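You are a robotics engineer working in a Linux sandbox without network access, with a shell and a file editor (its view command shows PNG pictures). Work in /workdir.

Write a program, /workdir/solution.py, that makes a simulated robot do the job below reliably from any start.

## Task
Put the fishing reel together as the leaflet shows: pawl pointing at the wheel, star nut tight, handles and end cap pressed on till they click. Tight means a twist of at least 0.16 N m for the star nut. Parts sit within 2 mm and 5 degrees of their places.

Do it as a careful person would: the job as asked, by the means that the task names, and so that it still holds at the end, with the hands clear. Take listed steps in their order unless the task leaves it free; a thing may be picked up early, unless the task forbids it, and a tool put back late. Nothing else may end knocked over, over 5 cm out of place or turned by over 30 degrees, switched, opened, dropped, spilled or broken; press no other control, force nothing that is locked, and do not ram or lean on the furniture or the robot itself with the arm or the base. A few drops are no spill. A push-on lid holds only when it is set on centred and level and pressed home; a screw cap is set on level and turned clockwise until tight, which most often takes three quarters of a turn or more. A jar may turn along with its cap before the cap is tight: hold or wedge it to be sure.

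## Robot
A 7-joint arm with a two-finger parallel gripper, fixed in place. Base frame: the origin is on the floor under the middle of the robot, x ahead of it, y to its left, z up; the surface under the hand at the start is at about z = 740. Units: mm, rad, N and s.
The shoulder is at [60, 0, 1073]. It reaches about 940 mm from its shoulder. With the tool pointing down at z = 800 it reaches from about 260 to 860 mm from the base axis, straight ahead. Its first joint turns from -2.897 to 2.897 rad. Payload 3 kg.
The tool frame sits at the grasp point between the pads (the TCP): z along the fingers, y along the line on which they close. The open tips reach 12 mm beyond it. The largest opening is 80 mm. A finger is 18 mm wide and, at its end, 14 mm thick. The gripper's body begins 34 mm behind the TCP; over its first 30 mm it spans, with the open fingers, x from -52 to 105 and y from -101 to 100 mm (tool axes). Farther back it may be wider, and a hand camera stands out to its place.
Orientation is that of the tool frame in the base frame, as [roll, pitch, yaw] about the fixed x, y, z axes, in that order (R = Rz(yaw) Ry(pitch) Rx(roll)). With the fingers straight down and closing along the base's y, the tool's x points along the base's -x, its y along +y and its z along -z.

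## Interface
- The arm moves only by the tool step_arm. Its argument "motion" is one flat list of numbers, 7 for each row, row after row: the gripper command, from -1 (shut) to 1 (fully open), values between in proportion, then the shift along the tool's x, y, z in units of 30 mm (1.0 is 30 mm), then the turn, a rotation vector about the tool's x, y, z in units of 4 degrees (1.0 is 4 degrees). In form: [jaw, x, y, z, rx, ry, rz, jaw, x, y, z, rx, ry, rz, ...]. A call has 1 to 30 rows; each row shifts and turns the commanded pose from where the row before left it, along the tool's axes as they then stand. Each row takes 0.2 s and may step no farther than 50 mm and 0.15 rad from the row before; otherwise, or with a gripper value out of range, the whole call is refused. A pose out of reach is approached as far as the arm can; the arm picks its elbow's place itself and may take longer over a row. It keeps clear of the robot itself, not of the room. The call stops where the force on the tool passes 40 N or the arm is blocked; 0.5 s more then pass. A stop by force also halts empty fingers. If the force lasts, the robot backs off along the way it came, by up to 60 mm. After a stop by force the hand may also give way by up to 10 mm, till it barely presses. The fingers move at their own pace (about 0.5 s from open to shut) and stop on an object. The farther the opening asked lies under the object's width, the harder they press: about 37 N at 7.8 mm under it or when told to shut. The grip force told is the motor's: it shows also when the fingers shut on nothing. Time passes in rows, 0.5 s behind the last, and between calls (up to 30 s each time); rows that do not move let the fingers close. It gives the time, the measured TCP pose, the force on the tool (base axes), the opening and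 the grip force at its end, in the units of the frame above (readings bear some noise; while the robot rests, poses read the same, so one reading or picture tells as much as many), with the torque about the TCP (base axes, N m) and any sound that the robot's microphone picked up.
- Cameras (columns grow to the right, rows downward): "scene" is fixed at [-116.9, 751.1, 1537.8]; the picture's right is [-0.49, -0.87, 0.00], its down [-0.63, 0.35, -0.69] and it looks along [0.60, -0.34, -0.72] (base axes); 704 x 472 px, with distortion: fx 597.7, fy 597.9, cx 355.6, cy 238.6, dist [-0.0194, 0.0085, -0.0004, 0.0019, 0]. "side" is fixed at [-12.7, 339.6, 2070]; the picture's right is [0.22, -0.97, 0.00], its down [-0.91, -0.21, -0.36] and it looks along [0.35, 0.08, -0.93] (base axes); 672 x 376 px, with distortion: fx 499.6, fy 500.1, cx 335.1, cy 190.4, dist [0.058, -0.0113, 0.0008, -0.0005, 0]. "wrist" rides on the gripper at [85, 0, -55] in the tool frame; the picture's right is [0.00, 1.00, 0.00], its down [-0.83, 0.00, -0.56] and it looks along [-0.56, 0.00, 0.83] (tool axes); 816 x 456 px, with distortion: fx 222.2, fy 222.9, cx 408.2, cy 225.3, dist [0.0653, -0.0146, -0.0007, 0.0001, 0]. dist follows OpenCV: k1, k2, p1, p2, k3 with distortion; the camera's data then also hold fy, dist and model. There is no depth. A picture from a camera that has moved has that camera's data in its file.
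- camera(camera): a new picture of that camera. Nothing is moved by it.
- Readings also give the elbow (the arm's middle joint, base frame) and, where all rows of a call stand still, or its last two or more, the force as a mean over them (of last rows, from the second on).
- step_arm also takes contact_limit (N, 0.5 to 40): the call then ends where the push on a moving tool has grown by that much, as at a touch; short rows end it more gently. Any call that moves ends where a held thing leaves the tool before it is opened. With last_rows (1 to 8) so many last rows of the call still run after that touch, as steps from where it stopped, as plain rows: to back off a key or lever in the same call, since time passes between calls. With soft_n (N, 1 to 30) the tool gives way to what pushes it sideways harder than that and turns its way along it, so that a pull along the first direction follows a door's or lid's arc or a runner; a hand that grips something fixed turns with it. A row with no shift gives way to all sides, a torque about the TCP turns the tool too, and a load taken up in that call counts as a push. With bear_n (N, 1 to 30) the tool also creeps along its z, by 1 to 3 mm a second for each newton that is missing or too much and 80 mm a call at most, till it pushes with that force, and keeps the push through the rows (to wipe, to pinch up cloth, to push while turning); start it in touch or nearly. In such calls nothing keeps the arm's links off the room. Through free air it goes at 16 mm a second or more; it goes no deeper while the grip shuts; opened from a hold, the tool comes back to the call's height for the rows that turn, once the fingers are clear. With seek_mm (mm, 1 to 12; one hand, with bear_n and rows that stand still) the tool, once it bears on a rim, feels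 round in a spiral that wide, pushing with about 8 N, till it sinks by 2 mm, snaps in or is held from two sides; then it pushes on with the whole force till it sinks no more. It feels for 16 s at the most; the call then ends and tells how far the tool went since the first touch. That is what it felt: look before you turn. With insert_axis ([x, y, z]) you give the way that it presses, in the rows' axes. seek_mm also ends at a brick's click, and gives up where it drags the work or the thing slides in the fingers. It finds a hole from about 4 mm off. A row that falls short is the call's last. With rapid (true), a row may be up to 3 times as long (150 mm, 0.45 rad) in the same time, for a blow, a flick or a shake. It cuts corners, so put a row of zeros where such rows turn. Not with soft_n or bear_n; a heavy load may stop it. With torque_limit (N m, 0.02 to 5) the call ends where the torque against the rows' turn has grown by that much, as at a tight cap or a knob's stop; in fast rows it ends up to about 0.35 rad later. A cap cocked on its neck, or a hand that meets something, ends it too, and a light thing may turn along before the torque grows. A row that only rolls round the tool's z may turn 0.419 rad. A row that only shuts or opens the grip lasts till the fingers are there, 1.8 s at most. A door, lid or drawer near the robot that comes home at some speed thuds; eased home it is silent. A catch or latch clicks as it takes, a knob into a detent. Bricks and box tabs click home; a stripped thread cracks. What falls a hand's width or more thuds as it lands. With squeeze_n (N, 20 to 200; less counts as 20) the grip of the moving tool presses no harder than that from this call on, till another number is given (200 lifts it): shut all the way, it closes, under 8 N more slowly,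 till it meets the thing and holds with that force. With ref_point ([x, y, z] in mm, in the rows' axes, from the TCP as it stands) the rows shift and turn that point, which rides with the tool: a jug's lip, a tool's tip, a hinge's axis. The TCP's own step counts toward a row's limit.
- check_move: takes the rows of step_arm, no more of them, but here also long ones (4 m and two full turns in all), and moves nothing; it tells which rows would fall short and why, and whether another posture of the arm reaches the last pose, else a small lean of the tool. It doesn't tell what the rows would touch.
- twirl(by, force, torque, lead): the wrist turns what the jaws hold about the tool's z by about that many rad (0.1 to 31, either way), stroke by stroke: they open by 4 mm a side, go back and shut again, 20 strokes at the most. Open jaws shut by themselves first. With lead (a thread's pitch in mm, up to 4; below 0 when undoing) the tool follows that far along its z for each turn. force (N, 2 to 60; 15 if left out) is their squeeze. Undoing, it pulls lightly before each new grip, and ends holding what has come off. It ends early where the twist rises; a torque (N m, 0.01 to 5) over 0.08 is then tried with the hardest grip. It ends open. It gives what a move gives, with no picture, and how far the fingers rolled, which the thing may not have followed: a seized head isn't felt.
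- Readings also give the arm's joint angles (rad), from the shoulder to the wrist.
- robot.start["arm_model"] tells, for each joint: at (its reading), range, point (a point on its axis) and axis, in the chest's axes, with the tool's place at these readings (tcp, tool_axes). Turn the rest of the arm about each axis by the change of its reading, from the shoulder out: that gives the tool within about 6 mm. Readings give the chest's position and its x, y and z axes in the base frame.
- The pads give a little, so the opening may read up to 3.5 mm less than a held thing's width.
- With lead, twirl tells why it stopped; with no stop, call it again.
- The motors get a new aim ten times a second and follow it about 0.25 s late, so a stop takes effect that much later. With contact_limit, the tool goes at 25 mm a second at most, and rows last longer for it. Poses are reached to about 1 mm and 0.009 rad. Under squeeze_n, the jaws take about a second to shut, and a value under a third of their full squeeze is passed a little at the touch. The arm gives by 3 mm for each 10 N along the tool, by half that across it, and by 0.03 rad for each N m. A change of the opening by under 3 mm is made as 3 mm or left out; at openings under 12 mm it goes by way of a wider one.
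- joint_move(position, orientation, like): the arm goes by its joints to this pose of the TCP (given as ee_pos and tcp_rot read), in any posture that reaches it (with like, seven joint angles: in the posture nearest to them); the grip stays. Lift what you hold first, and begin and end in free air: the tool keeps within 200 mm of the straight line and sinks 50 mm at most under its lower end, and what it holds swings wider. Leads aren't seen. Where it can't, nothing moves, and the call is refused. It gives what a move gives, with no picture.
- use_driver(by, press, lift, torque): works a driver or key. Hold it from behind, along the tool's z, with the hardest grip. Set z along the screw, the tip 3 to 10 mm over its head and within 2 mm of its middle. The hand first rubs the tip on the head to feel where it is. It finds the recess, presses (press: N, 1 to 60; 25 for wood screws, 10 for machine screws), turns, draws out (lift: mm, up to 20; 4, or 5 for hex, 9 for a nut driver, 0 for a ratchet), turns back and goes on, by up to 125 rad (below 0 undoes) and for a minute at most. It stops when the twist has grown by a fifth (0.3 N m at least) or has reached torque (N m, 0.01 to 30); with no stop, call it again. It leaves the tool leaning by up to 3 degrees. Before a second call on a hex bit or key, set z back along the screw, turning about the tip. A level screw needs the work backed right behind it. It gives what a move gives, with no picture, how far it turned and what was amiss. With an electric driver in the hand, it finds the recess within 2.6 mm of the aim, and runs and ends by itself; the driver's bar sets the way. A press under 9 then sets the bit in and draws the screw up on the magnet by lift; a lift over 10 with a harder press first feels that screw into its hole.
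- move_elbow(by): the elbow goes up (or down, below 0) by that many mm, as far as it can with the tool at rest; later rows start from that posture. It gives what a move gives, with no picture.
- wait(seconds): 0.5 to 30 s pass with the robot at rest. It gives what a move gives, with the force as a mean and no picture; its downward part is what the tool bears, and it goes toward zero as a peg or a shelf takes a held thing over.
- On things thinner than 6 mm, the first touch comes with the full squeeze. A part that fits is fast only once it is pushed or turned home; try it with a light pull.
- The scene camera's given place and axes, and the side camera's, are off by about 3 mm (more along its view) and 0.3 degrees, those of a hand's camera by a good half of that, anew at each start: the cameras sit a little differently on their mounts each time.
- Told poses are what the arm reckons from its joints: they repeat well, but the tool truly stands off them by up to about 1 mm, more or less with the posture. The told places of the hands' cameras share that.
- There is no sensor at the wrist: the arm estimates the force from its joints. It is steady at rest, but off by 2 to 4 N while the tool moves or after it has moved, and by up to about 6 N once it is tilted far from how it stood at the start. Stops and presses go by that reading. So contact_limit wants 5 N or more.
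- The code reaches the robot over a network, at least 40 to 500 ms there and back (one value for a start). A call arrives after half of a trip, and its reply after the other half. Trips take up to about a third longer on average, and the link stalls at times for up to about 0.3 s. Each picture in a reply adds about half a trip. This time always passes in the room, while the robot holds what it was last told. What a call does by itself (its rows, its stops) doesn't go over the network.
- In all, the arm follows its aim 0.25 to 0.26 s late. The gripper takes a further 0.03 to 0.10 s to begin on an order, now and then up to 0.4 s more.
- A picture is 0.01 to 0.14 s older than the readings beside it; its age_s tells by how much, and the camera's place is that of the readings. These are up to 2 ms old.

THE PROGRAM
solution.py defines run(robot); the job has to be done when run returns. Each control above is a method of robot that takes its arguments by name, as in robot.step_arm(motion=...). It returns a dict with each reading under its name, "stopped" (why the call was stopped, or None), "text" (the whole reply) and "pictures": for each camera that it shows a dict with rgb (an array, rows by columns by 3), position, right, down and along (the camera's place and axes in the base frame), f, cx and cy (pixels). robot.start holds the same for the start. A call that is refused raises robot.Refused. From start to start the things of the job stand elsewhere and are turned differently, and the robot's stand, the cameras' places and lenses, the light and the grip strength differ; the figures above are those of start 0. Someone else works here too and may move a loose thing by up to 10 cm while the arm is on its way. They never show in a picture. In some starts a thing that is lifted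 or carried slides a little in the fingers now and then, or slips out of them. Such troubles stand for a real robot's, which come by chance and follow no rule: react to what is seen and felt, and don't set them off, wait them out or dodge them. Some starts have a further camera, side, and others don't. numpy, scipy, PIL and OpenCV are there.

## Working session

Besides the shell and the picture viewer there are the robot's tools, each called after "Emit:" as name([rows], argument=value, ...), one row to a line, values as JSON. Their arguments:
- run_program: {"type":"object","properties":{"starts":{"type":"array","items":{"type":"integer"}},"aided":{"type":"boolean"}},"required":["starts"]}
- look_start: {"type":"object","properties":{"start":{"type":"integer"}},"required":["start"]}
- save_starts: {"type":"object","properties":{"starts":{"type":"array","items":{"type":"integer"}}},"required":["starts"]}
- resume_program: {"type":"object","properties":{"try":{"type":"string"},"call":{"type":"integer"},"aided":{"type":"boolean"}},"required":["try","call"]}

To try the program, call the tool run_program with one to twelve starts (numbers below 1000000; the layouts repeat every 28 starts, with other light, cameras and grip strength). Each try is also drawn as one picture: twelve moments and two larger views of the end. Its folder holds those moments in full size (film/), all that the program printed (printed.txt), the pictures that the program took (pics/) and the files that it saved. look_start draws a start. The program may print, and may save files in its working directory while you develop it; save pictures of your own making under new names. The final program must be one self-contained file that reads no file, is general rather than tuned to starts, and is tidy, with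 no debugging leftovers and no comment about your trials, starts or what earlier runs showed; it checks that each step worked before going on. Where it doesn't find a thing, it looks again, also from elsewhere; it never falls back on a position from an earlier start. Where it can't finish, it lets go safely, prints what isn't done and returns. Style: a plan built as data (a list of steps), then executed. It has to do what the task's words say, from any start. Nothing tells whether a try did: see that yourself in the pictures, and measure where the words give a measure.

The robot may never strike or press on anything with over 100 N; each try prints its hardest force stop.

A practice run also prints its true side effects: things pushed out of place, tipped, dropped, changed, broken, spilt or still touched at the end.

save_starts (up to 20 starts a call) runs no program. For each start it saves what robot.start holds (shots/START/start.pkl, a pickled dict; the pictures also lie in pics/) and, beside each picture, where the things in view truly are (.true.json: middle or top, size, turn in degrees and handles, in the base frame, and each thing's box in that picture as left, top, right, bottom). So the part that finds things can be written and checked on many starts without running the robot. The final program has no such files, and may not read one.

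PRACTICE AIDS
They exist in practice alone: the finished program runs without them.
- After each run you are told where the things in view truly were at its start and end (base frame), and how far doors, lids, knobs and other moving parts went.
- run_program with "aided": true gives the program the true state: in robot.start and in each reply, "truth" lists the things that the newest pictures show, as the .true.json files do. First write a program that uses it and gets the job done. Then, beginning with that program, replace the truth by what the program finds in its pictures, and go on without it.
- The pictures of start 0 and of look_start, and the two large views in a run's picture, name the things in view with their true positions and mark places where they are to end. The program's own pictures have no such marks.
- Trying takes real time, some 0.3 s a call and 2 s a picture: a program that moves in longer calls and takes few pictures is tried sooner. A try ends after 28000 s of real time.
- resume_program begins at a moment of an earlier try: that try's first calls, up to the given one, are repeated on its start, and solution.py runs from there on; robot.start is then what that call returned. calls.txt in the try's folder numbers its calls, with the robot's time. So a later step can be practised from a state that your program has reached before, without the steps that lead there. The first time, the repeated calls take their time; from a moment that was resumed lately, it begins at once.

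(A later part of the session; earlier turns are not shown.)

```bash
cd /workdir && wc -l src/*.py && cat src/a_head.py src/d_arm.py
```

```text
  201 src/a_head.py
  226 src/b_models.py
  231 src/c_vision.py
  168 src/d_arm.py
  282 src/e_bench.py
  218 src/f_moves.py
  515 src/g_job.py
 1841 total
"""Puts the fishing reel together as its leaflet shows.

Every thing has a small solid model. The models serve to find and measure the things in the
pictures of the hand's camera, and to keep the hand clear of them. Lengths are in mm, angles in
degrees. A thing's pose is a 4 x 4 matrix; a pose of the tool is [x, y, z, yaw, tilt].
"""
import functools
import itertools
from dataclasses import dataclass

import cv2
import numpy as np
from scipy.ndimage import maximum_filter
from scipy.spatial import ConvexHull
from scipy.spatial.transform import Rotation

UP = np.array([0.0, 0.0, 1.0])


class Setback(Exception):
    """An attempt went wrong; the step can be tried again."""


class Slip(Setback):
    def __init__(self, kind, place):
        super().__init__(f'the {kind.name} slipped out of the fingers')
        self.kind, self.place = kind, place


# ---------------------------------------------------------------- geometry

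def frame(place=(0, 0, 0), yaw=0.0, pitch=0.0):
    pose = np.eye(4)
    pose[:3, :3] = Rotation.from_euler('ZY', [yaw, pitch], degrees=True).as_matrix()
    pose[:3, 3] = place
    return pose


def tool_frame(pose):
    """Fingers down and the camera on the -x side at yaw 0; a tilt above 0 lowers the camera."""
    return frame(pose[:3], pose[3], -pose[4]) @ np.diag([-1.0, 1.0, -1.0, 1.0])


def apply(pose, points):
    return np.asarray(points, float) @ pose[:3, :3].T + pose[:3, 3]


def heading(vector):
    return np.degrees(np.arctan2(vector[1], vector[0]))


def towards_yaw(yaw):
    return np.array([np.cos(np.radians(yaw)), np.sin(np.radians(yaw)), 0.0])


def lean_of(pose):
    return np.degrees(np.arccos(np.clip(pose[2, 2], -1, 1)))


def wrap(angle, period=360.0):
    return (angle + period / 2) % period - period / 2


def unit(vectors):
    return vectors / (np.linalg.norm(vectors, axis=-1, keepdims=True) + 1e-9)


def circle(radius, count=20, at=(0, 0)):
    turn = np.arange(count) * 2 * np.pi / count
    return np.c_[np.cos(turn), np.sin(turn)] * radius + at


def rectangle(x0, x1, y0, y1):
    return np.array([[x0, y0], [x1, y0], [x1, y1], [x0, y1]], float)


def level(outline, z):
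    return np.c_[outline, np.full(len(outline), float(z))]


def lattice(x0, x1, y0, y1, step):
    xs, ys = (np.linspace(a, b, int(round((b - a) / step)) + 1) for a, b in ((x0, x1), (y0, y1)))
    return np.stack(np.meshgrid(xs, ys, indexing='ij'), -1)


class Shape:
    """Convex solids, the edges that show in a picture, and points of known colour.
    mouth: the radius of a blind hole in its foot, which shows dark."""

    def __init__(self, spacing=1.2, mouth=0.0):
        self.spacing, self.mouth = spacing, mouth
        self.solids, self.drums, self.paints = [], [], []
        self.points, self.tangents, self.skin = np.zeros((3, 0, 3))

    def line(self, start, end):
        start, end = np.asarray(start, float), np.asarray(end, float)
        count = max(1, int(round(np.linalg.norm(end - start) / self.spacing)))
        points = start + np.outer((np.arange(count) + 0.5) / count, end - start)
        self.points = np.r_[self.points, points]
        self.tangents = np.r_[self.tangents, np.tile(unit(end - start), (count, 1))]
        return self

    def loop(self, corners):
        for start, end in zip(corners, np.roll(corners, -1, 0)):
            self.line(start, end)
        return self

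    def rings(self, z, *radii, at=(0, 0)):
        for radius in radii:
            spokes = level(circle(1, max(10, int(2 * np.pi * radius / self.spacing))), 0)
            self.points = np.r_[self.points, spokes * radius + [*at, z]]
            self.tangents = np.r_[self.tangents, np.cross(UP, spokes)]
        return self

    def solid(self, corners):
        corners = np.asarray(corners, float)
        planes = np.unique(ConvexHull(corners).equations.round(4), axis=0)
        middle = corners.mean(0)
        self.solids.append((planes, middle, np.linalg.norm(corners - middle, axis=1).max()))
        low, high = corners.min(0), corners.max(0)
        grid = np.stack(np.meshgrid(*(np.linspace(a, b, 2 * int((b - a) / 20) + 3) for a, b in zip(low, high))), -1)
        grid = grid.reshape(-1, 3)
        depth = (grid @ planes[:, :3].T + planes[:, 3]).max(1)
        self.skin = np.r_[self.skin, corners, grid[(depth < 0.1) & (depth > -7)]]
        return self

    def block(self, outline, bottom, top):
        return self.solid(np.r_[level(outline, bottom), level(outline, top)])

    def drum(self, radius, bottom, top, at=(0, 0), top_radius=None, outlined=True):
        count, top_radius = 32 if radius > 40 else 16, top_radius or radius
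        if outlined:
            self.drums.append((np.array([*at, bottom], float), radius, (top_radius - radius) / (top - bottom), top - bottom))
        return self.solid(np.r_[level(circle(radius, count, at), bottom), level(circle(top_radius, count, at), top)])

    def paint(self, colour, inside, outside=()):
        """The colour shows at the points inside, and not at those outside."""
        self.paints.append((colour, np.asarray(inside, float), np.asarray(outside, float).reshape(-1, 2)))
        return self

    def edges(self, pose, eye):
        """Edge points and their directions in the room, with the outlines of the drums seen from eye."""
        points, tangents = [self.points], [self.tangents]
        local_eye = apply(np.linalg.inv(pose), eye)
        for foot, radius, flare, height in self.drums:
            towards = (local_eye - foot) * [1, 1, 0]
            cosine = (radius + flare * (local_eye - foot)[2]) / (np.linalg.norm(towards) + 1e-9)
            if abs(cosine) < 0.9:
                heights = np.arange(self.spacing / 2, height, self.spacing)
                for side in (-1, 1):
                    spoke = cosine * unit(towards) + side * np.sqrt(1 - cosine ** 2) * np.cross(UP, unit(towards))
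                    points.append(foot + radius * spoke + np.outer(heights, UP + flare * spoke))
                    tangents.append(np.tile(unit(UP + flare * spoke), (len(heights), 1)))
        return apply(pose, np.concatenate(points)), np.concatenate(tangents) @ pose[:3, :3].T

    def entry(self, pose, eye, points, shrink=0.4):
        """How far along each ray from eye (0) to a point (1) the shape begins; infinite where it is missed."""
        inverse = np.linalg.inv(pose)
        rays = (points - eye) @ inverse[:3, :3].T
        eye = apply(inverse, eye) + 0 * rays
        directions = unit(rays)
        first = np.full(len(rays), np.inf)
        for planes, middle, radius in self.solids:
            near = np.linalg.norm(np.cross(middle - eye, directions), axis=1) < radius
            rate = rays[near] @ planes[:, :3].T
            rate[np.abs(rate) < 1e-9] = 1e-9
            meet = -(eye[near] @ planes[:, :3].T + planes[:, 3] + shrink) / rate
            enter = np.where(rate < 0, meet, -np.inf).max(1, initial=0.0)
            leave = np.where(rate > 0, meet, np.inf).min(1, initial=np.inf)
            first[near] = np.minimum(first[near], np.where(enter < leave, enter, np.inf))
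        return first

    def gap(self, pose, points, most=40.0):
        """The distance from the shape to the nearest of the points, a little short at its corners."""
        local = apply(np.linalg.inv(pose), points)
        for planes, middle, radius in self.solids:
            near = local[((local - middle) ** 2).sum(1) < (radius + max(most, 0)) ** 2]
            if len(near):
                most = min(most, (near @ planes[:, :3].T + planes[:, 3]).max(1).min())
        return most


@dataclass(eq=False)
class Thing:
    shape: Shape
    pose: np.ndarray

    @property
    def place(self):
        return self.pose[:3, 3]

    @property
    def yaw(self):
        return heading(self.pose[:3, 0])

    @property
    def heights(self):
        """Of its lowest and its highest point."""
        heights = apply(self.pose, self.shape.skin)[:, 2]
        return heights.min(), heights.max()


# ---------------------------------------------------------------- the arm

LIGHT_TOUCH, FIRM_PUSH = 6.0, 34.0
PLAY = 11.0         # how much wider than a part the fingers open


def between(start, goal, stride, turn):
    """Tool poses in even steps from start, which is left out, to goal."""
    change = goal - start
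    count = int(max(np.linalg.norm(change[:3]) / stride, np.abs(change[3:]).max() / turn)) + 1
    return [start + change * step / count for step in range(1, count + 1)]


def lifted(pose, by):
    return pose + [0, 0, by, 0, 0]


def tool_pose(point, spot, yaw, tilt):
    """The tool's pose that brings a point, given in the tool's axes, to a spot in the room."""
    return np.r_[spot - apply(tool_frame([0, 0, 0, yaw, tilt]), point), yaw, tilt]


class Arm:
    """Moves the tool, always from its measured pose. load is the held thing, in the tool's axes;
    gripped is the opening at which the fingers last came to rest."""
    YAW_RANGE = (-108, 198)
    FULL_STRETCH = 700.0

    def __init__(self, robot):
        self.robot, self.reading = robot, robot.start
        self.shoulder = np.add(robot.start['chest position'], robot.start['arm_model']['point'][0])
        self.opening, self.gripped, self.load, self.snapped = 80.0, 80.0, None, False

    @property
    def place(self):
        return np.array(self.reading['ee_pos'], float)

    @property
    def tool(self):
        tool = frame(self.place)
        tool[:3, :3] = Rotation.from_euler('xyz', self.reading['tcp_rot']).as_matrix()
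        return tool

    @property
    def pose(self):
        """The yaw counts whole turns, as the last joint does."""
        tool = self.tool
        rough_yaw = heading(self.place) - np.degrees(self.reading['joint angles'][6])
        yaw = rough_yaw + wrap(heading(tool[:3, 1]) - 90 - rough_yaw)
        return np.r_[self.place, yaw, heading([-tool[2, 2], tool[:3, 2] @ towards_yaw(yaw)])]

    @property
    def width(self):
        return self.reading['gripper_width']

    @property
    def force(self):
        return np.array(self.reading.get('mean force', self.reading['contact_force']), float)

    @property
    def held(self):
        return Thing(self.load.shape, self.tool @ self.load.pose)

    @property
    def kind(self):
        return next(kind for kind in PARTS if kind.shape is self.load.shape)

    @property
    def is_wound_up(self):
        """Whether the elbow has swung so far round that the first joints near their stops."""
        first, _, third = np.degrees(self.reading['joint angles'][:3])
        return max(abs(first - heading(self.place)), abs(third)) > 95

    def stretch(self, pose):
        """How far the wrist is from the shoulder in this pose."""
        tool = tool_frame(pose)
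        hand = apply(tool, [0, 0, -207]) - self.shoulder
        return np.hypot(hand @ tool[:3, 2], np.linalg.norm(np.cross(hand, tool[:3, 2])) - 88)

    def yaws_at(self, spot, yaws):
        """Those of the yaws, give or take whole turns, that the last joint allows over a spot."""
        least, most = heading(spot) + np.array(self.YAW_RANGE)
        return [yaw for yaw in least + (np.asarray(yaws) - least) % 360 if yaw <= most]

    def rows(self, frames, stride=45.0, turn=8.0):
        rows, last = [], self.tool
        for goal in frames:
            shift = goal[:3, 3] - last[:3, 3]
            spin = Rotation.from_matrix(last[:3, :3].T @ goal[:3, :3]).as_rotvec()
            count = int(max(np.linalg.norm(shift) / stride, np.degrees(np.linalg.norm(spin)) / turn)) + 1
            for done in np.arange(count) / count:
                axes = last[:3, :3] @ Rotation.from_rotvec(spin * done).as_matrix()
                rows.append([self.opening / 40 - 1, *(shift @ axes / count / 30), *(np.degrees(spin) / count / 4)])
            last = goal
        return rows

    def frames(self, poses):
        corners = [self.pose, *poses]
        return [tool_frame(pose) for start, goal in zip(corners, poses) for pose in between(start, goal, 1000, 31)]

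    def take_in(self, reading):
        """Notes a reply; tells whether the call ran to its end. After a slip the fingers open, lest they hold a post."""
        self.reading = reading
        self.snapped |= any(line.startswith('heard') and ('snap' in line or 'click' in line)
                            for line in reading['text'].splitlines())
        if self.load and (self.width < 0.75 * self.gripped - 1 or 'left the tool' in (reading['stopped'] or '')):
            slip = Slip(self.kind, self.held.place)
            self.grip(self.gripped + PLAY)
            raise slip
        return not reading['stopped'] and 'out of reach' not in reading['text']

    def send(self, rows, **options):
        try:
            return all(self.take_in(self.robot.step_arm(motion=np.ravel(rows[at:at + 30]).tolist(), **options))
                       for at in range(0, len(rows), 30))
        except self.robot.Refused as refusal:
            raise Setback(f'a move was refused: {refusal}') from refusal

    def can_follow(self, poses):
        rows = self.rows(self.frames(poses), 1000, 45)
        return len(rows) <= 30 and 'every row is in reach' in self.robot.check_move(motion=np.ravel(rows).tolist())['text']

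    def follow(self, poses, stride=45.0):
        if not self.send(self.rows(self.frames(poses), stride)):
            raise Setback('the arm was stopped on its way')

    def shift(self, by, stride=20.0, **options):
        return self.send(self.rows([frame(by) @ self.tool], stride), **options)

    def settle(self, pose, within=0.4):
        """Goes straight to a pose nearby, and takes up what the joints' friction leaves."""
        for _ in range(6):
            miss = pose - self.pose
            if np.hypot(*miss[:2]) < within and abs(miss[2]) < 0.8 and np.abs(miss[3:]).max() < 0.8:
                break
            self.follow([self.pose + miss * (1.0 if np.abs(miss).max() > 2 else 0.7)], stride=15)

    def seek(self):
        """From a touch, feels round for a hole and sinks into it with a light push; tells whether it found one."""
        self.send(self.rows([self.tool]) * 3, bear_n=LIGHT_TOUCH, seek_mm=4, insert_axis=(-UP @ self.tool[:3, :3]).tolist())
        return 'sank' in (self.reading['stopped'] or '')

    def draw(self, way):
        """Moves sideways with a light push downward."""
        self.send(self.rows([frame(way) @ self.tool], 3), bear_n=LIGHT_TOUCH, insert_axis=(-UP @ self.tool[:3, :3]).tolist())

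    def grip(self, opening):
        self.opening, self.load = min(opening, 80.0), None
        done = self.send(self.rows([self.tool]))
        self.gripped = self.width
        return done

    def unwind(self):
        """Goes over to a posture like that of the start, with the tool ending where it is. It needs free air all round."""
        like = [np.radians(heading(self.place)), *self.robot.start['joint angles'][1:6], 0.0]
        try:
            self.take_in(self.robot.joint_move(position=self.reading['ee_pos'], orientation=self.reading['tcp_rot'], like=like))
        except self.robot.Refused as refusal:
            raise Setback(f'the arm cannot unwind: {refusal}') from refusal

    def twirl(self, **options):
        self.take_in(self.robot.twirl(**options))
        self.opening = self.width
        return self.reading['stopped'] or ''

    def picture(self):
        return self.robot.camera(camera='wrist')['pictures']['wrist']
```

```bash
cd /workdir && cat src/f_moves.py
```

```text
# ---------------------------------------------------------------- planning moves

HOVER = 55.0        # the height over a grasp from which the part is measured
ASTRIDE = 15.0      # the opening with which the fingertips pass down the spindle
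PALM_ROOM = 31.0    # how far the grasp point may go below the spindle's top


class Planner:
    """Chooses poses and ways for the hand that are in reach and clear of the things.
    failed: the poses that came to nothing since a part was last taken; those like them are shunned."""

    def __init__(self, arm, bench):
        self.arm, self.bench, self.failed = arm, bench, []

    def route(self, goal):
        """Up, across at the lowest clear height, and down; None if there is no such way."""
        arm, start, cloud = self.arm, self.arm.pose, self.bench.cloud()
        for height in np.arange(max(start[2], goal[2]), TABLE_TOP + 420, 20):
            first, last = lifted(start, height - start[2]), lifted(goal, height - goal[2])
            for detour in (0, 120):
                via = (first + last) / 2 - np.r_[detour * towards_yaw(heading(first + last)), 0, 0]
                path = [first, *between(first, via, 18, 7), *between(via, last, 18, 7)]
                if all(arm.stretch(pose) < arm.FULL_STRETCH + 8 and self.bench.clearance(pose, arm.opening, cloud, arm.load) > 12
                       for pose in path):
                    return [first, first, via, last, last, goal]
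        return None

    def travel(self, goal):
        route = self.route(goal)
        if route is None:
            raise Setback('there is no clear way')
        self.failed.append(goal)
        self.arm.follow(route)
        self.failed.pop()

    def strain(self, pose):
        """The cost of an arm that is nearly stretched out or much folded."""
        stretch = self.arm.stretch(pose)
        return np.inf if stretch > self.arm.FULL_STRETCH else max(0, stretch - 645) / 15 + max(0, 440 - stretch) / 25

    def effort(self, pose):
        change = np.abs(pose - self.arm.pose)
        distrust = 4 * sum(np.abs(np.delete(pose - failed, 2)).max() < 20 for failed in self.failed)
        return self.strain(pose) + abs(pose[3] - heading(pose)) / 90 + change[3] / 120 + change[4] / 40 + distrust

    def choose(self, options, rate):
        """The best pose in reach, or None. options: (cost, pose); rate gives a pose's further cost and its last form."""
        rated = []
        for cost, pose in sorted(((cost + self.effort(pose), pose) for cost, pose in options), key=lambda option: option[0]):
            if cost == np.inf or (len(rated) > 20 and cost > min(total for total, _ in rated) + 2):
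                break
            further, pose = rate(pose)
            if further < np.inf:
                rated.append((cost + further, pose))
        for _, pose in sorted(rated, key=lambda option: option[0])[:12]:
            route = self.route(lifted(pose, HOVER))
            if route and self.arm.can_follow([*route, pose]):
                return pose
        return None

    @staticmethod
    def tightness(gap):
        return max(0, 12 - gap) / 2.5 if gap > 1.5 else np.inf

    def roomiest(self, options, opening, cloud, floor):
        return self.choose(options, lambda pose: (self.tightness(self.bench.clearance(pose, opening, cloud, floor=floor)), pose))

    def grasp(self, kind, thing, for_mounting):
        """The tool's pose for taking a part: so that it can be mounted, or else just so that it can be shifted."""
        bench, axis, lean = self.bench, thing.pose[:3, 2], lean_of(thing.pose)
        spot, opening = apply(thing.pose, UP * kind.hold), kind.width + PLAY
        on_head = lean > 172
        if kind.is_on_edge(thing) or (on_head and for_mounting):
            return None
        if lean > 8 and not on_head:
            yaws = heading(axis) + np.array([0, 180])
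        else:
            yaws = thing.yaw + np.arange(0, 360, kind.grip_period if for_mounting else min(kind.grip_period, 180))
        options = []
        for yaw in self.arm.yaws_at(spot, yaws):
            along = lean * np.cos(np.radians(yaw - heading(axis)))
            least, best, most = kind.tilts if for_mounting else (along - 44, along + 28 * on_head, along + 32)
            options += [(abs(tilt - best) / 10, np.r_[spot, yaw, tilt - along])
                        for tilt in {best, *np.arange(most, least - 1, -4)} if -50 < tilt - along < 40]
        others, cloud = bench.things(thing), bench.cloud(thing)
        tip = level(lattice(-11, 11, kind.width / 2 - 2, opening / 2 + 16, 2.75).reshape(-1, 2), 12)
        core = apply(thing.pose, np.outer(np.arange(0.125, kind.height, 0.25), UP))

        def rate(pose):
            tips = apply(tool_frame(pose), np.r_[tip, tip * [1, -1, 1]])
            rise = max(0, np.max(ground_height(tips[:, :2], others) + 1.5 - tips[:, 2]))
            pose = lifted(pose, rise)
            gripped = apply(np.linalg.inv(tool_frame(pose)), core)
            overlap = 0.25 * np.sum((np.abs(gripped[:, 0]) < 9) & (gripped[:, 2] < 12 + 1.5 * (rise > 1.5)))
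            if overlap < 2.75:
                return np.inf, pose
            gap = bench.clearance(pose, opening, cloud, floor=kind.middle(thing)[2] + 2)
            hidden = bench.hides(lifted(pose, HOVER), core[-1])
            return rise / 3 + max(0, 6 - overlap) / 1.5 + 3 * hidden + self.tightness(gap), pose
        return self.choose(options, rate)

    def pinch(self, kind, thing):
        """The tool's pose for taking a hemmed-in part across whatever the fingers can get at; None if there is none."""
        cloud, foot = self.bench.cloud(thing), np.r_[kind.middle(thing)[:2], thing.heights[0] + 2]
        options = [(abs(tilt) / 14 + abs(aside) / 3, np.r_[foot + aside * towards_yaw(yaw) + UP * (12 + abs(tilt) / 13), yaw, tilt])
                   for yaw in self.arm.yaws_at(foot, range(0, 360, 15)) for tilt in range(-42, 29, 14) for aside in (-5, 0, 5)]

        def rate(pose):
            opening = self.span(thing, pose) + PLAY
            gap = self.bench.clearance(pose, opening, cloud, floor=foot[2]) if opening < 80 else 0
            return opening / 4 + self.tightness(gap), pose
        return self.choose(options, rate)

    @staticmethod
    def span(thing, pose):
        """How wide a thing is along the line on which the fingers close."""
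        return np.ptp(apply(thing.pose, thing.shape.skin) @ towards_yaw(pose[3] + 90))

    def upright_tilt(self):
        axis = self.arm.load.pose[:3, 2]
        return heading([-axis[2], -axis[0]])

    def holding_at(self, foot, yaw):
        """The tool's pose that holds the load upright with its foot at a spot."""
        return tool_pose(self.arm.load.place, foot, yaw, self.upright_tilt())

    def load_yaw(self):
        """The upright load's yaw less the tool's."""
        return heading((tool_frame(self.holding_at(np.zeros(3), 0)) @ self.arm.load.pose)[:, 0])

    def lowest(self, step, pose):
        """A pose over the step's post, raised to where the palm keeps off the spindle's top."""
        return lifted(pose, max(0, self.bench.post(step)[2] - PALM_ROOM - pose[2])) if step.post == 'spindle' else pose

    def mounting(self, step):
        """The tool's pose at the end of setting the load on its post."""
        bench, cloud, seat = self.bench, self.bench.cloud(), self.bench.seat(step)
        yaws = np.arange(0, 360, 10)
        if step.facing is not None:
            yaws = bench.base.yaw + step.facing - self.load_yaw() + np.arange(0, 360, step.part.period)
        options = [(0, self.lowest(step, self.holding_at(seat, yaw))) for yaw in self.arm.yaws_at(seat, yaws)]
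        return self.roomiest(options, step.part.width + PLAY, cloud, seat[2] + 6)

    def tips_at(self, spot, tilts):
        """The ways of putting the fingertips' lowest edge on a spot."""
        return [(abs(tilt) / 8, tool_pose([9 * np.sign(tilt), 0, 12], spot, yaw, tilt))
                for tilt in tilts for yaw in self.arm.yaws_at(spot, np.arange(0, 360, 10))]

    def pressing(self, step, height):
        """The tool's pose with the fingertips at this height on the axis of the step's post."""
        options = self.tips_at(np.r_[self.bench.post(step)[:2], height], (0, 28, -47))
        return self.roomiest(options, self.arm.opening, self.bench.cloud(step), height + 0.5)

    def viewing(self, spot):
        """A pose of the tool from which a spot is seen from close by; from another side, if the tool is over it already."""
        arm, bench, cloud = self.arm, self.bench, self.bench.cloud()
        over_it = np.linalg.norm((arm.place - spot)[:2]) < 5
        options = [(height / 40 + abs(tilt) / 15 + 4 * (over_it and abs(yaw - arm.pose[3]) < 45), np.r_[spot + UP * height, yaw, tilt])
                   for height in (45, 75, 110, 150) for tilt in (0, -25, 25) for yaw in arm.yaws_at(spot, np.arange(0, 360, 30))]

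        def rate(pose):
            hidden = bench.hides(pose, spot + 5 * towards_yaw(pose[3] + 180))
            return 8 * hidden + self.tightness(bench.clearance(pose, arm.opening, cloud, arm.load) - 8), pose
        return self.choose(options, rate)

    def dragging(self, kind, thing):
        """The shut fingertips' pose on top of a hemmed-in part, and the way along which it is drawn into the open."""
        bench, cloud = self.bench, self.bench.cloud(thing)
        top = np.r_[kind.middle(thing)[:2], thing.heights[1]]
        beside = cloud[cloud[:, 2] > thing.heights[0] + 3]
        least = min(2, kind.shape.gap(thing.pose, beside) - 0.5)
        ways = np.array([length * towards_yaw(yaw) for yaw in range(0, 360, 15) for length in (30, 60) if all(
            kind.shape.gap(frame(gone * towards_yaw(yaw)) @ thing.pose, beside) > least for gone in range(5, length + 1, 5))])
        for way in ways[np.argsort(-bench.room(top + ways, thing))][:6] if len(ways) else ():
            swept = np.concatenate([cloud - way * share for share in (0, 0.33, 0.67, 1)])
            pose = self.roomiest(self.tips_at(top, range(-35, 22, 7)), 0, swept, top[2] - 1)
            if pose is not None and self.arm.stretch(pose + np.r_[way, 0, 0]) < self.arm.FULL_STRETCH:
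                return pose, way
        return None

    def tipping(self, kind, thing):
        """The tool's poses for taking a part that stands on its side by its faces, and for setting it on the rack's edge
        so far out that it tips flat."""
        arm, bench, cloud = self.arm, self.bench, self.bench.cloud(thing)
        bottom, top = thing.heights
        spot = np.r_[kind.middle(thing)[:2], top + 6]
        options = [(abs(tilt) / 10, np.r_[spot, yaw, tilt]) for tilt in (0, -20, 20)
                   for yaw in arm.yaws_at(spot, heading(thing.pose[:3, 2]) + np.array([90, 270]))]
        grasp = self.roomiest(options, kind.height + PLAY, cloud, bottom + 2)
        if grasp is None:
            return None
        edges = [(x, y, RACK_TOP + spot[2] - bottom) for x in (-32.5, 32.5) for y in (-68, -25, 25, 68)]
        options = [(0, np.r_[edge, yaw, grasp[4]]) for edge in apply(bench.rack.pose, edges)
                   for yaw in arm.yaws_at(edge, bench.rack.yaw + np.array([90, 270]))]
        brink = self.roomiest(options, kind.height + 2 * PLAY, cloud, TABLE_TOP + RACK_TOP + 1)
        return None if brink is None else (grasp, brink)

    def parking(self):
        """The tool's pose that lays the load on a free spot, turned so that it is easy to take again."""
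        arm, bench, kind, cloud = self.arm, self.bench, self.arm.kind, self.bench.cloud()
        tilt = self.upright_tilt()
        on_side = kind.can_lie and abs(tilt) > 40
        tilt = np.clip(tilt - 90 * np.sign(tilt) * on_side, -45, 30)
        tool = tool_frame([0, 0, 0, 0, tilt])
        laid = tool @ arm.load.pose
        depth = -min(apply(laid, kind.shape.skin)[:, 2].min(), apply(tool, hand_shape(round(arm.width)).skin)[:, 2].min())
        pointing = heading(laid[:, 2] if on_side else laid[:, 0])

        def rate(pose):
            again = np.r_[pose[:3], pose[3] + pointing, -35 if on_side else kind.tilts[1]] if on_side or kind is PAWL else pose
            if len(arm.yaws_at(pose, [again[3] - 10, again[3] + 10])) < 2:
                return np.inf, pose
            gap = min(bench.clearance(each, kind.width + PLAY, cloud, floor=TABLE_TOP + 1) for each in (pose, again))
            return self.tightness(gap) + 2 * self.strain(again), pose
        spots = bench.free_spots(arm.place)[:30:2]
        return self.choose([(rank / 4, np.r_[spot + UP * depth, yaw, tilt]) for rank, spot in enumerate(spots)
                            for yaw in arm.yaws_at(spot, range(0, 360, 30))], rate)
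```

```bash
cd /workdir && cat src/g_job.py
```

```text
# ---------------------------------------------------------------- the job

@dataclass(eq=False)
class Step:
    """Set a part on a post and finish it. seat: the height of its foot over the table when it is home.
    lead_in: how far down the post it goes without a firm push. facing: its yaw on the base, where that matters."""
    part: Kind
    post: str
    seat: float
    finish: str
    lead_in: float
    facing: float = None

    def __str__(self):
        return f'{self.part.name} on the {self.post}'


PLAN = [
    Step(WHEEL, 'spindle', 40, 'slide', lead_in=35),
    Step(PAWL, 'pawl pin', 35.5, 'point', lead_in=6, facing=90),
    Step(BEARING, 'spindle', 50, 'push', lead_in=2.5),
    Step(SPOOL, 'spindle', 54, 'slide', lead_in=65, facing=90),
    Step(BEARING, 'spindle', 95, 'push', lead_in=2.5),
    Step(WASHER, 'spindle', 103, 'slide', lead_in=30),
    Step(COLLAR, 'spindle', 107, 'slide', lead_in=26),
    Step(NUT, 'spindle', 116, 'tighten', lead_in=10),
    Step(HANDLE, 'right pin', 84, 'crank', lead_in=10),
    Step(HANDLE, 'left pin', 84, 'crank', lead_in=10),
    Step(CAP, 'spindle', 131, 'click', lead_in=2.5),
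]

# Rounds of outlooks over the table: (radius, bearing from the reel's, the tool's yaw from that bearing, tilt).
BEHIND = [(740, 15, -75, -15), (740, -15, 75, -15)]
OUTLOOKS = [
    [(470, -24, 0, -15), (470, 0, 0, -15), (470, 24, 0, -15)],
    [(620, 22, -60, -15), (600, 0, 0, -25), (620, -22, 60, -15)],
    [(420, -45, 0, -30), (410, 0, 0, -30), (420, 45, 0, -30)],
    BEHIND,
]
OUTLOOK_HEIGHT = 290.0
# Where a hole is sought, one try after the other, along the line of sight: the camera is least sure of that.
NUDGES = (0.0, 3.5, -3.5, 0.0)
ATTEMPTS = 8
SEAT_DOUBT = 3.5    # how far above its seat a part that is home may be seen or felt
NUT_TORQUE, NUT_PITCH = 0.3, 1.5


class Job:
    def __init__(self, robot):
        self.arm, self.bench = Arm(robot), Bench()
        self.eye, self.planner = Eye(self.arm, self.bench), Planner(self.arm, self.bench)
        self.searches = 0

    def needed(self, pose, purpose):
        if pose is None:
            raise Setback(f'no pose for {purpose} is in reach')
        return pose

    def unwind(self):
        if self.arm.is_wound_up:
            self.planner.travel(lifted(self.outlook(heading(self.arm.place), 450, tilt=0), 80))
            self.arm.unwind()

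    # ---- finding things

    def outlook(self, bearing, radius, turn=0, yaw=0, tilt=-15):
        place = radius * towards_yaw(bearing + turn) + UP * (TABLE_TOP + OUTLOOK_HEIGHT)
        return np.r_[place, bearing + turn + yaw, tilt]

    def look_round(self, bearing, outlooks):
        """Pictures from those of the outlooks that are in reach. Till the table is known, the hand swings round high over it."""
        arm, views = self.arm, []
        for outlook in outlooks:
            pose = self.outlook(bearing, *outlook)
            swing = np.linspace(heading(arm.place), heading(pose), int(abs(heading(pose) - heading(arm.place)) / 50) + 2)
            route = self.planner.route(pose) if self.bench.leaflet else [*(self.outlook(via, 470) for via in swing[1:-1]), pose]
            if route and arm.can_follow(route):
                arm.follow(route)
                views.append(self.eye.look())
        return views or [self.eye.look()], 700 * towards_yaw(bearing)

    def calibrate(self):
        """Calibrates the camera on the open fingers, if need be against another background."""
        self.arm.grip(80)
        for turn in (-20, 40, -20):
            if self.eye.calibrate():
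                return
            self.look_round(heading(self.arm.place) + turn, OUTLOOKS[0][1:2])
        raise Setback('the fingers are not seen')

    def find_base(self, bearing):
        for turn in (0, -35, 35, 70, -70):
            views, middle = self.look_round(bearing + turn, OUTLOOKS[0][1:2])
            base = Chart(views, middle, 700).find_base()
            if base:
                return base
        raise Setback('the reel base is not seen')

    def survey(self):
        """Finds the base, the rack and the leaflet, and sights the parts."""
        bench = self.bench
        self.calibrate()
        bearing = heading(self.find_base(heading(self.arm.place)).place)
        for outlooks in OUTLOOKS[:3]:
            views, middle = self.look_round(bearing, outlooks)
            if self.eye.find_fixtures(views, middle):
                on_rack = [(LIKELY, kind, Thing(kind.shape, ridge)) for kind, ridge in zip((BEARING, WASHER, BEARING), bench.ridges())]
                return self.sight(PARTS, views + self.look_round(bearing, BEHIND)[0], middle, on_rack)
        raise Setback('the base, the rack or the leaflet is not seen')

    def sight(self, kinds, views, middle, hints=()):
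        """Notes where parts of these kinds seem to lie: first as many as are missing, then a spare sighting of each.
        Every sighting is checked from close by before it is used."""
        bench, chart = self.bench, self.eye.chart(views, middle, 600)
        sightings = [(score, kind, thing) for kind in kinds for score, thing in chart.find(kind, 4) if bench.is_free(kind, thing)]
        for kind in kinds:
            bench.loose[kind] = []
        for spare, (score, kind, thing) in itertools.product((0, 1), sorted([*sightings, *hints], key=lambda sighting: -sighting[0])):
            taken = any(old.shape.gap(old.pose, kind.middle(thing)[None]) < 4 for other in kinds for old in bench.loose[other])
            if not taken and len(bench.loose[kind]) < bench.missing(kind) + spare * (score > SURE or len(kinds) == 1):
                bench.loose[kind].append(thing)

    def next_guess(self, kind):
        """Where to look for a part next. Without a sighting, the table is looked over again, each time from elsewhere."""
        bench = self.bench
        while not bench.loose[kind]:
            self.searches += 1
            if self.searches > 2 * len(OUTLOOKS):
                raise Setback(f'no {kind.name} is seen')
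            self.sight([kind], *self.look_round(heading(bench.base.place), OUTLOOKS[self.searches % len(OUTLOOKS)]))
            if kind in (BEARING, WASHER) and not bench.loose[kind]:
                bench.loose[kind].append(Thing(kind.shape, bench.ridges()[1]))
        return bench.loose[kind][0]

    # ---- taking and laying down

    def fetch(self, kind):
        """Ends with a part of this kind held so that it can be mounted. Where grasps keep failing, it is sought afresh."""
        arm, planner, measured, views = self.arm, self.planner, None, []
        if len(planner.failed) % 3 == 2:
            self.bench.loose[kind] = []
        for _ in range(24):
            thing = self.next_guess(kind)
            arm.opening = kind.width + PLAY
            grasp = planner.grasp(kind, thing, True)
            mountable = grasp is not None
            grasp = grasp if mountable else planner.grasp(kind, thing, False)
            if thing is measured and grasp is None:
                self.free(kind, thing)
            elif thing is measured and (len(views) > 3 or np.abs(arm.pose - lifted(grasp, HOVER)).max() < 9):
                self.take(kind, thing, grasp)
                if mountable:
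                    return
                self.lay_down()
            else:
                views = views if thing is measured else []
                outlook = planner.viewing(kind.middle(thing)) if grasp is None else lifted(grasp, HOVER)
                measured = self.examine(kind, thing, outlook, views)
        raise Setback(f'no {kind.name} could be taken')

    def examine(self, kind, guess, outlook, views):
        """Replaces a guess by the part that is seen there from the outlook, if there is one. A part that has fallen may
        lie in any way: it is judged by all the views of it, and by one from another side where the first leaves doubt."""
        bench, score, thing = self.bench, 0.0, guess
        while outlook is not None:
            self.planner.travel(outlook)
            views.append(self.eye.look())
            score, thing = self.eye.locate(kind, thing, views if kind in bench.fallen else views[-1:])
            doubtful = kind in bench.fallen and len(views) == 1 and LIKELY - 0.05 < score < CERTAIN
            outlook = self.planner.viewing(kind.middle(thing)) if doubtful else None
        bench.loose[kind].remove(guess)
        if score < CREDIBLE:
            return None
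        bench.note(kind, thing)
        return thing

    def free(self, kind, thing):
        """Tips or shifts a part that cannot be taken by its sides as it lies."""
        planner = self.planner
        tipping = kind.is_on_edge(thing) and planner.tipping(kind, thing)
        if tipping:
            return self.tip_over(kind, thing, *tipping)
        pinch = planner.pinch(kind, thing)
        self.arm.opening = 0.0
        dragging = (pinch is None or len(planner.failed) > 1) and planner.dragging(kind, thing)
        if dragging:
            return self.drag(kind, thing, *dragging)
        if pinch is None:
            self.bench.loose[kind].remove(thing)
            raise Setback(f'the {kind.name} is out of reach')
        self.take(kind, thing, pinch, planner.span(thing, pinch))
        return self.lay_down()

    def drag(self, kind, thing, pose, way):
        """Draws a hemmed-in part into the open, with the fingertips on its top."""
        arm = self.arm
        self.planner.travel(lifted(pose, 8))
        arm.settle(lifted(pose, 6))
        arm.shift(-9 * UP, stride=1, contact_limit=LIGHT_TOUCH)
        arm.draw(way)
        arm.shift(UP * 30)
        self.bench.loose[kind][0] = Thing(kind.shape, frame(way) @ thing.pose)

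    def tip_over(self, kind, thing, grasp, brink):
        """Lets a part that stands on its side tip flat off the rack's edge."""
        self.take(kind, thing, grasp, kind.height)
        self.set_down(brink, kind.height + 2 * PLAY)

    def take(self, kind, thing, grasp, span=None):
        """Closes the fingers on a part and lifts it. For a thin one they first feel their way right down.
        span: its width between the pads, if it is not taken by its sides."""
        arm, width = self.arm, span or kind.width
        least = min(kind.width, kind.height) if span else width
        arm.opening = width + PLAY
        self.planner.travel(lifted(grasp, HOVER))
        self.planner.failed.append(grasp)
        arm.follow([lifted(grasp, 22)], stride=20)
        if not arm.shift(grasp[:3] - arm.place, stride=5, contact_limit=10) and arm.place[2] > grasp[2] + 2.5:
            raise Setback(f'the fingers landed on something beside the {kind.name}')
        arm.settle(grasp, within=0.8)
        if grasp[2] > apply(thing.pose, UP * kind.hold)[2] + 1.5 and not span:
            arm.shift(-5 * UP, stride=1, contact_limit=LIGHT_TOUCH)
        if not arm.grip(0) or not least - 5 < arm.width < width + 3:
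            arm.grip(width + PLAY)
            raise Setback(f'the fingers did not close on the {kind.name}')
        self.planner.failed.clear()
        pose = np.linalg.inv(arm.tool) @ thing.pose
        if not span:
            squared = Rotation.align_vectors([pose[:3, 2] * [1, 0, 1]], [pose[:3, 2]])[0].as_matrix()
            pose[:3, :3], pose[1, 3] = squared @ pose[:3, :3], 0
        arm.load = Thing(kind.shape, pose)
        self.bench.taken(kind, thing)
        arm.shift(UP * 20, stride=10)

    def lay_down(self):
        arm = self.arm
        self.set_down(self.needed(self.planner.parking(), f'laying the {arm.kind.name} down'), max(arm.kind.width, arm.width) + PLAY)

    def set_down(self, pose, opening):
        self.planner.travel(lifted(pose, 22))
        self.arm.settle(lifted(pose, 22), within=0.6)
        self.let_go(26, opening)

    def let_go(self, depth, opening):
        """Lowers the held part till it touches, by that depth at most, and leaves it there."""
        arm = self.arm
        arm.shift(-depth * UP, stride=2, contact_limit=LIGHT_TOUCH)
        self.bench.note(arm.kind, arm.held)
        arm.grip(opening)
        arm.shift(UP * 30)

    def make_room(self, step):
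        """Shifts the parts that the step's part would shut in once it is mounted."""
        bench = self.bench
        seated = Thing(step.part.shape, frame(bench.seat(step), bench.base.yaw + step.facing))
        for kind in dict.fromkeys(later.part for later in PLAN[PLAN.index(step) + 1:]):
            for thing in [thing for thing in bench.loose[kind] if np.linalg.norm(thing.place - bench.base.place) < 200]:
                bench.mount(step, seated)
                shut_in = self.planner.grasp(kind, thing, True) is None and self.planner.grasp(kind, thing, False) is None
                bench.unmount(step)
                if shut_in:
                    bench.loose[kind].sort(key=lambda other: other is not thing)
                    self.fetch(kind)
                    self.lay_down()

    # ---- mounting

    def line_up(self, step):
        """Holds the part upright over its post and measures both; gives the tool's yaw for setting it on."""
        arm, bench, planner = self.arm, self.bench, self.planner
        for _ in range(3):
            yaw = self.needed(planner.mounting(step), f'setting the {step}')[3]
            planner.travel(planner.holding_at(bench.post(step) + 22 * UP, yaw))
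            view = self.eye.look()
            if not self.eye.measure_load(view) or lean_of(arm.held.pose) > 25:
                break
            self.eye.refit_base(view)
            if lean_of(arm.held.pose) < 5:
                return yaw
        raise Setback('the part has swung round between the fingers')

    def set_on(self, step):
        """Lowers the held part onto its post and lets it go: once it is round the post, or will not lift off it again."""
        arm, bench, planner = self.arm, self.bench, self.planner
        for nudge in NUDGES:
            if step.post in HANDLE_PINS:
                self.measure_spool()
            yaw = self.line_up(step)
            arm.settle(planner.holding_at(bench.post(step) + nudge * towards_yaw(yaw) + 5 * UP, yaw))
            self.thread(step, planner.lowest(step, planner.holding_at(bench.seat(step) - 2 * UP, yaw))[2])
            if arm.snapped or self.is_threaded(step) or not self.lift_off(step):
                bench.mount(step, arm.held)
                arm.grip(step.part.width + PLAY)
                arm.shift(UP * 35)
                return
        raise Setback('the part does not go on')

    def thread(self, step, lowest):
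        """Lets the held part down gently, to that height of the tool at most. Where it lands, the hole is felt for.
        A part that the post stops cannot be above it, whatever was measured."""
        arm = self.arm
        arm.snapped = False
        if arm.shift(-11 * UP, stride=1, contact_limit=LIGHT_TOUCH):
            arm.shift((lowest - arm.place[2]) * UP, stride=2.5, contact_limit=LIGHT_TOUCH)
        arm.load.pose[:3, 3] += np.clip(self.sunk(step), -2.5, 0) * UP @ arm.tool[:3, :3]
        caught = self.sunk(step) < step.lead_in and arm.seek()
        if (caught or self.sunk(step) > 1.8) and self.sunk(step) < 6:
            arm.shift(-10 * UP, stride=1, contact_limit=2.5 * LIGHT_TOUCH)

    def is_threaded(self, step):
        """Whether the held part has gone down round its post, and not beside it."""
        if self.sunk(step) < min(step.lead_in, 10):
            return False
        seen = self.eye.measure_load(self.eye.look())
        held = self.arm.held
        return seen and lean_of(held.pose) < 14 and np.linalg.norm((held.place - self.bench.post(step))[:2]) < 6

    def lift_off(self, step):
        """Raises the held part over its post again; tells whether it came."""
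        return self.arm.shift(UP * (self.sunk(step) + 15), stride=3, contact_limit=FIRM_PUSH - 7)

    def sunk(self, step):
        """How far down its post the held part is."""
        return self.bench.post(step)[2] - self.arm.held.place[2]

    def inspect(self, step):
        """How far the step's part is above its seat."""
        thing = self.eye.inspect(step, self.eye.look()) or self.look_at_post(step)
        if thing is None:
            raise Setback('the part is not on its post')
        return thing.place[2] - self.bench.seat(step)[2]

    def look_at(self, spot):
        if not self.arm.load:
            self.arm.opening = 60.0
        self.planner.travel(self.needed(self.planner.viewing(spot + UP), 'looking at the reel'))
        return self.eye.look()

    def look_at_post(self, step):
        if step.post in HANDLE_PINS:
            self.measure_spool()
        return self.eye.inspect(step, self.look_at(self.bench.post(step)))

    def measure_spool(self):
        """How far the spool is turned from its place. It is looked at from one side after the other, till two measurements agree."""
        bench = self.bench
        for _ in range(4):
            before = bench.turn_of(bench.spool_step, 180)
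            view = self.look_at(apply(bench.base.pose, SPINDLE_TOP))
            self.eye.refit_base(view)
            if self.eye.refit_spool(view) and abs(bench.turn_of(bench.spool_step, 180) - before) < 1.5:
                break
        return bench.turn_of(bench.spool_step, 180)

    def press(self, step, height, beyond=3.0):
        """Pushes the part's top down to a height with the fingertips, and on till it snaps or bears a firm push,
        but no farther than so much beyond. Gives how far above that height they stopped."""
        arm, bench = self.arm, self.bench
        pose = self.needed(self.planner.pressing(step, height), f'pressing the {step}')
        above = lifted(pose, max(bench.post(step)[2], bench.on_reel(step).place[2] + step.part.height) + 7 - height)
        self.planner.travel(above)
        arm.settle(above, within=0.6)
        rest = arm.force[2]
        arm.shift(pose[:3] - arm.place, stride=3, contact_limit=FIRM_PUSH - 7)
        for _ in range(80):
            enough = FIRM_PUSH if arm.place[2] > pose[2] + 0.5 else FIRM_PUSH - 6
            if arm.snapped or arm.force[2] - rest > enough or arm.place[2] < pose[2] - beyond or not arm.shift(-2 * UP):
                break
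        short = arm.place[2] - pose[2]
        arm.shift((above[2] - arm.place[2] + 30) * UP)
        return short

    def slide(self, step):
        """Sees that the part has slid home by itself, and pushes it there if it has not."""
        if self.inspect(step) > SEAT_DOUBT:
            self.push(step)

    def push(self, step):
        """Pushes the part down to its seat and feels that it is there."""
        home = self.bench.seat(step)[2] + step.part.height
        under_palm = self.bench.post(step)[2] - PALM_ROOM - 12
        above_seat = self.inspect(step)
        self.arm.opening = ASTRIDE if step.post == 'spindle' else 0.0
        if step.post == 'spindle' and home < under_palm < home + above_seat - 15:
            self.press(step, under_palm, beyond=-13)
        short = self.press(step, home)
        if short > SEAT_DOUBT or (short < -2 and self.inspect(step) > SEAT_DOUBT):
            raise Setback('the part does not go down to its seat')

    def point(self, step):
        """Turns the part on its pin till it faces the right way. What one turn falls short by is added to the next."""
        arm, bench, lost = self.arm, self.bench, 0.0
        self.slide(step)
        for good_enough in (2.5, 2.5, 2.5, 3, 3.5, 4, 4):
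            facing, miss = bench.base.yaw + step.facing, -bench.turn_of(step, 360)
            if abs(miss) < good_enough:
                return
            yaw = arm.yaws_at(bench.seat(step), [facing - np.clip(miss, -20, 20)])[0]
            grasp = np.r_[bench.seat(step) + UP * step.part.hold, yaw, step.part.tilts[1]]
            arm.opening = step.part.width + 2 * PLAY
            self.planner.travel(lifted(grasp, 25))
            arm.settle(grasp)
            arm.grip(0)
            arm.follow([arm.pose + [0, 0, 0, np.clip(miss + lost, -35, 35), 0]])
            arm.grip(step.part.width + PLAY)
            arm.shift(UP * 35)
            self.inspect(step)
            if abs(miss) < 15:
                lost = np.clip(lost - bench.turn_of(step, 360), -8, 8)
        raise Setback('the part does not point the right way')

    def tighten(self, step):
        """Turns the nut down its thread till it bears the twist."""
        arm, bench = self.arm, self.bench
        self.inspect(step)
        nut = bench.on_reel(step)
        yaw = bench.base.yaw + wrap(nut.yaw - bench.base.yaw, step.part.period)
        grasp = np.r_[bench.post(step)[:2], nut.place[2] + step.part.hold, yaw, 0]
        arm.opening = step.part.width + PLAY
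        self.planner.travel(lifted(grasp, 25))
        arm.settle(grasp)
        tight = any('rose to the torque' in arm.twirl(by=4 * np.pi, force=15, torque=NUT_TORQUE, lead=NUT_PITCH) for _ in range(5))
        arm.shift(UP * 40)
        if not tight or self.inspect(step) > SEAT_DOUBT:
            raise Setback('the nut is not tight')

    def click(self, step):
        """Presses the part on till it is heard to click, and feels and sees that it is there."""
        self.inspect(step)
        self.arm.opening = 0.0
        short = self.press(step, self.bench.seat(step)[2] + step.part.height)
        self.inspect(step)
        if short > SEAT_DOUBT or not self.arm.snapped:
            raise Setback('the part has not clicked home')

    def crank(self, step):
        """Clicks a handle on, and by it turns the spool back where that has crept round."""
        arm, bench = self.arm, self.bench
        self.click(step)
        bench.seated(step)
        for _ in range(4):
            turn = self.measure_spool()
            if abs(turn) < 2.5:
                return
            arm.opening = step.part.width + PLAY
            spot = bench.seat(step) + UP * step.part.hold
            options = [(0, np.r_[spot, yaw, 0]) for yaw in arm.yaws_at(spot, range(0, 360, 15))]
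            grasp = self.needed(self.planner.roomiest(options, arm.opening, bench.cloud(step), spot[2] - 12), 'turning the spool')
            self.planner.travel(lifted(grasp, 30))
            arm.settle(grasp)
            arm.grip(0)
            arm.follow([np.r_[apply(frame(bench.base.place, back), arm.place - bench.base.place), grasp[3:]]
                        for back in np.linspace(0, -turn, int(abs(turn) / 4) + 2)[1:]], stride=2)
            arm.grip(step.part.width + PLAY)
            arm.shift(UP * 45)
        raise Setback('the spool does not stay turned as the leaflet shows')

    # ---- carrying the plan out

    def perform(self, step):
        """Carries out one step. stray: a part that has left the hand, and the place near which it must be."""
        arm, bench, stray = self.arm, self.bench, None
        arm.snapped = False
        for _ in range(ATTEMPTS):
            self.searches = 0
            try:
                self.unwind()
                if arm.load:
                    self.lay_down()
                if not (stray and self.look_at_post(step)):
                    if stray:
                        bench.dropped(*stray)
                    stray = None
                    if step.part is SPOOL:
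                        self.make_room(step)
                    self.fetch(step.part)
                    self.unwind()
                    self.set_on(step)
                    stray = step.part, bench.post(step)
                getattr(self, step.finish)(step)
                return bench.seated(step)
            except Setback as setback:
                print(f'{step}: {setback}')
                if isinstance(setback, Slip):
                    stray = setback.kind, setback.place
        raise Setback(f'gave up after {ATTEMPTS} attempts')

    def withdraw(self):
        """Lays down what is still held, on a free spot or else right where it is, and takes the hand away."""
        arm = self.arm
        for attempt in range(ATTEMPTS):
            try:
                if arm.load and attempt < ATTEMPTS // 2:
                    self.lay_down()
                elif arm.load:
                    self.let_go(arm.held.heights[0] - TABLE_TOP + 4, arm.kind.width + PLAY)
                if self.bench.base:
                    self.planner.travel(self.outlook(heading(self.bench.base.place), 470))
                return
            except Setback as setback:
                print(f'withdrawing: {setback}')


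def run(robot):
    job, steps = Job(robot), list(PLAN)
    try:
        job.survey()
        while steps:
            job.perform(steps[0])
            steps.pop(0)
    except Exception as trouble:
        print(f'Stopped: {trouble!r}')
    job.withdraw()
    print('Not done: ' + ', '.join(map(str, steps)) if steps else 'The reel is put together.')
```

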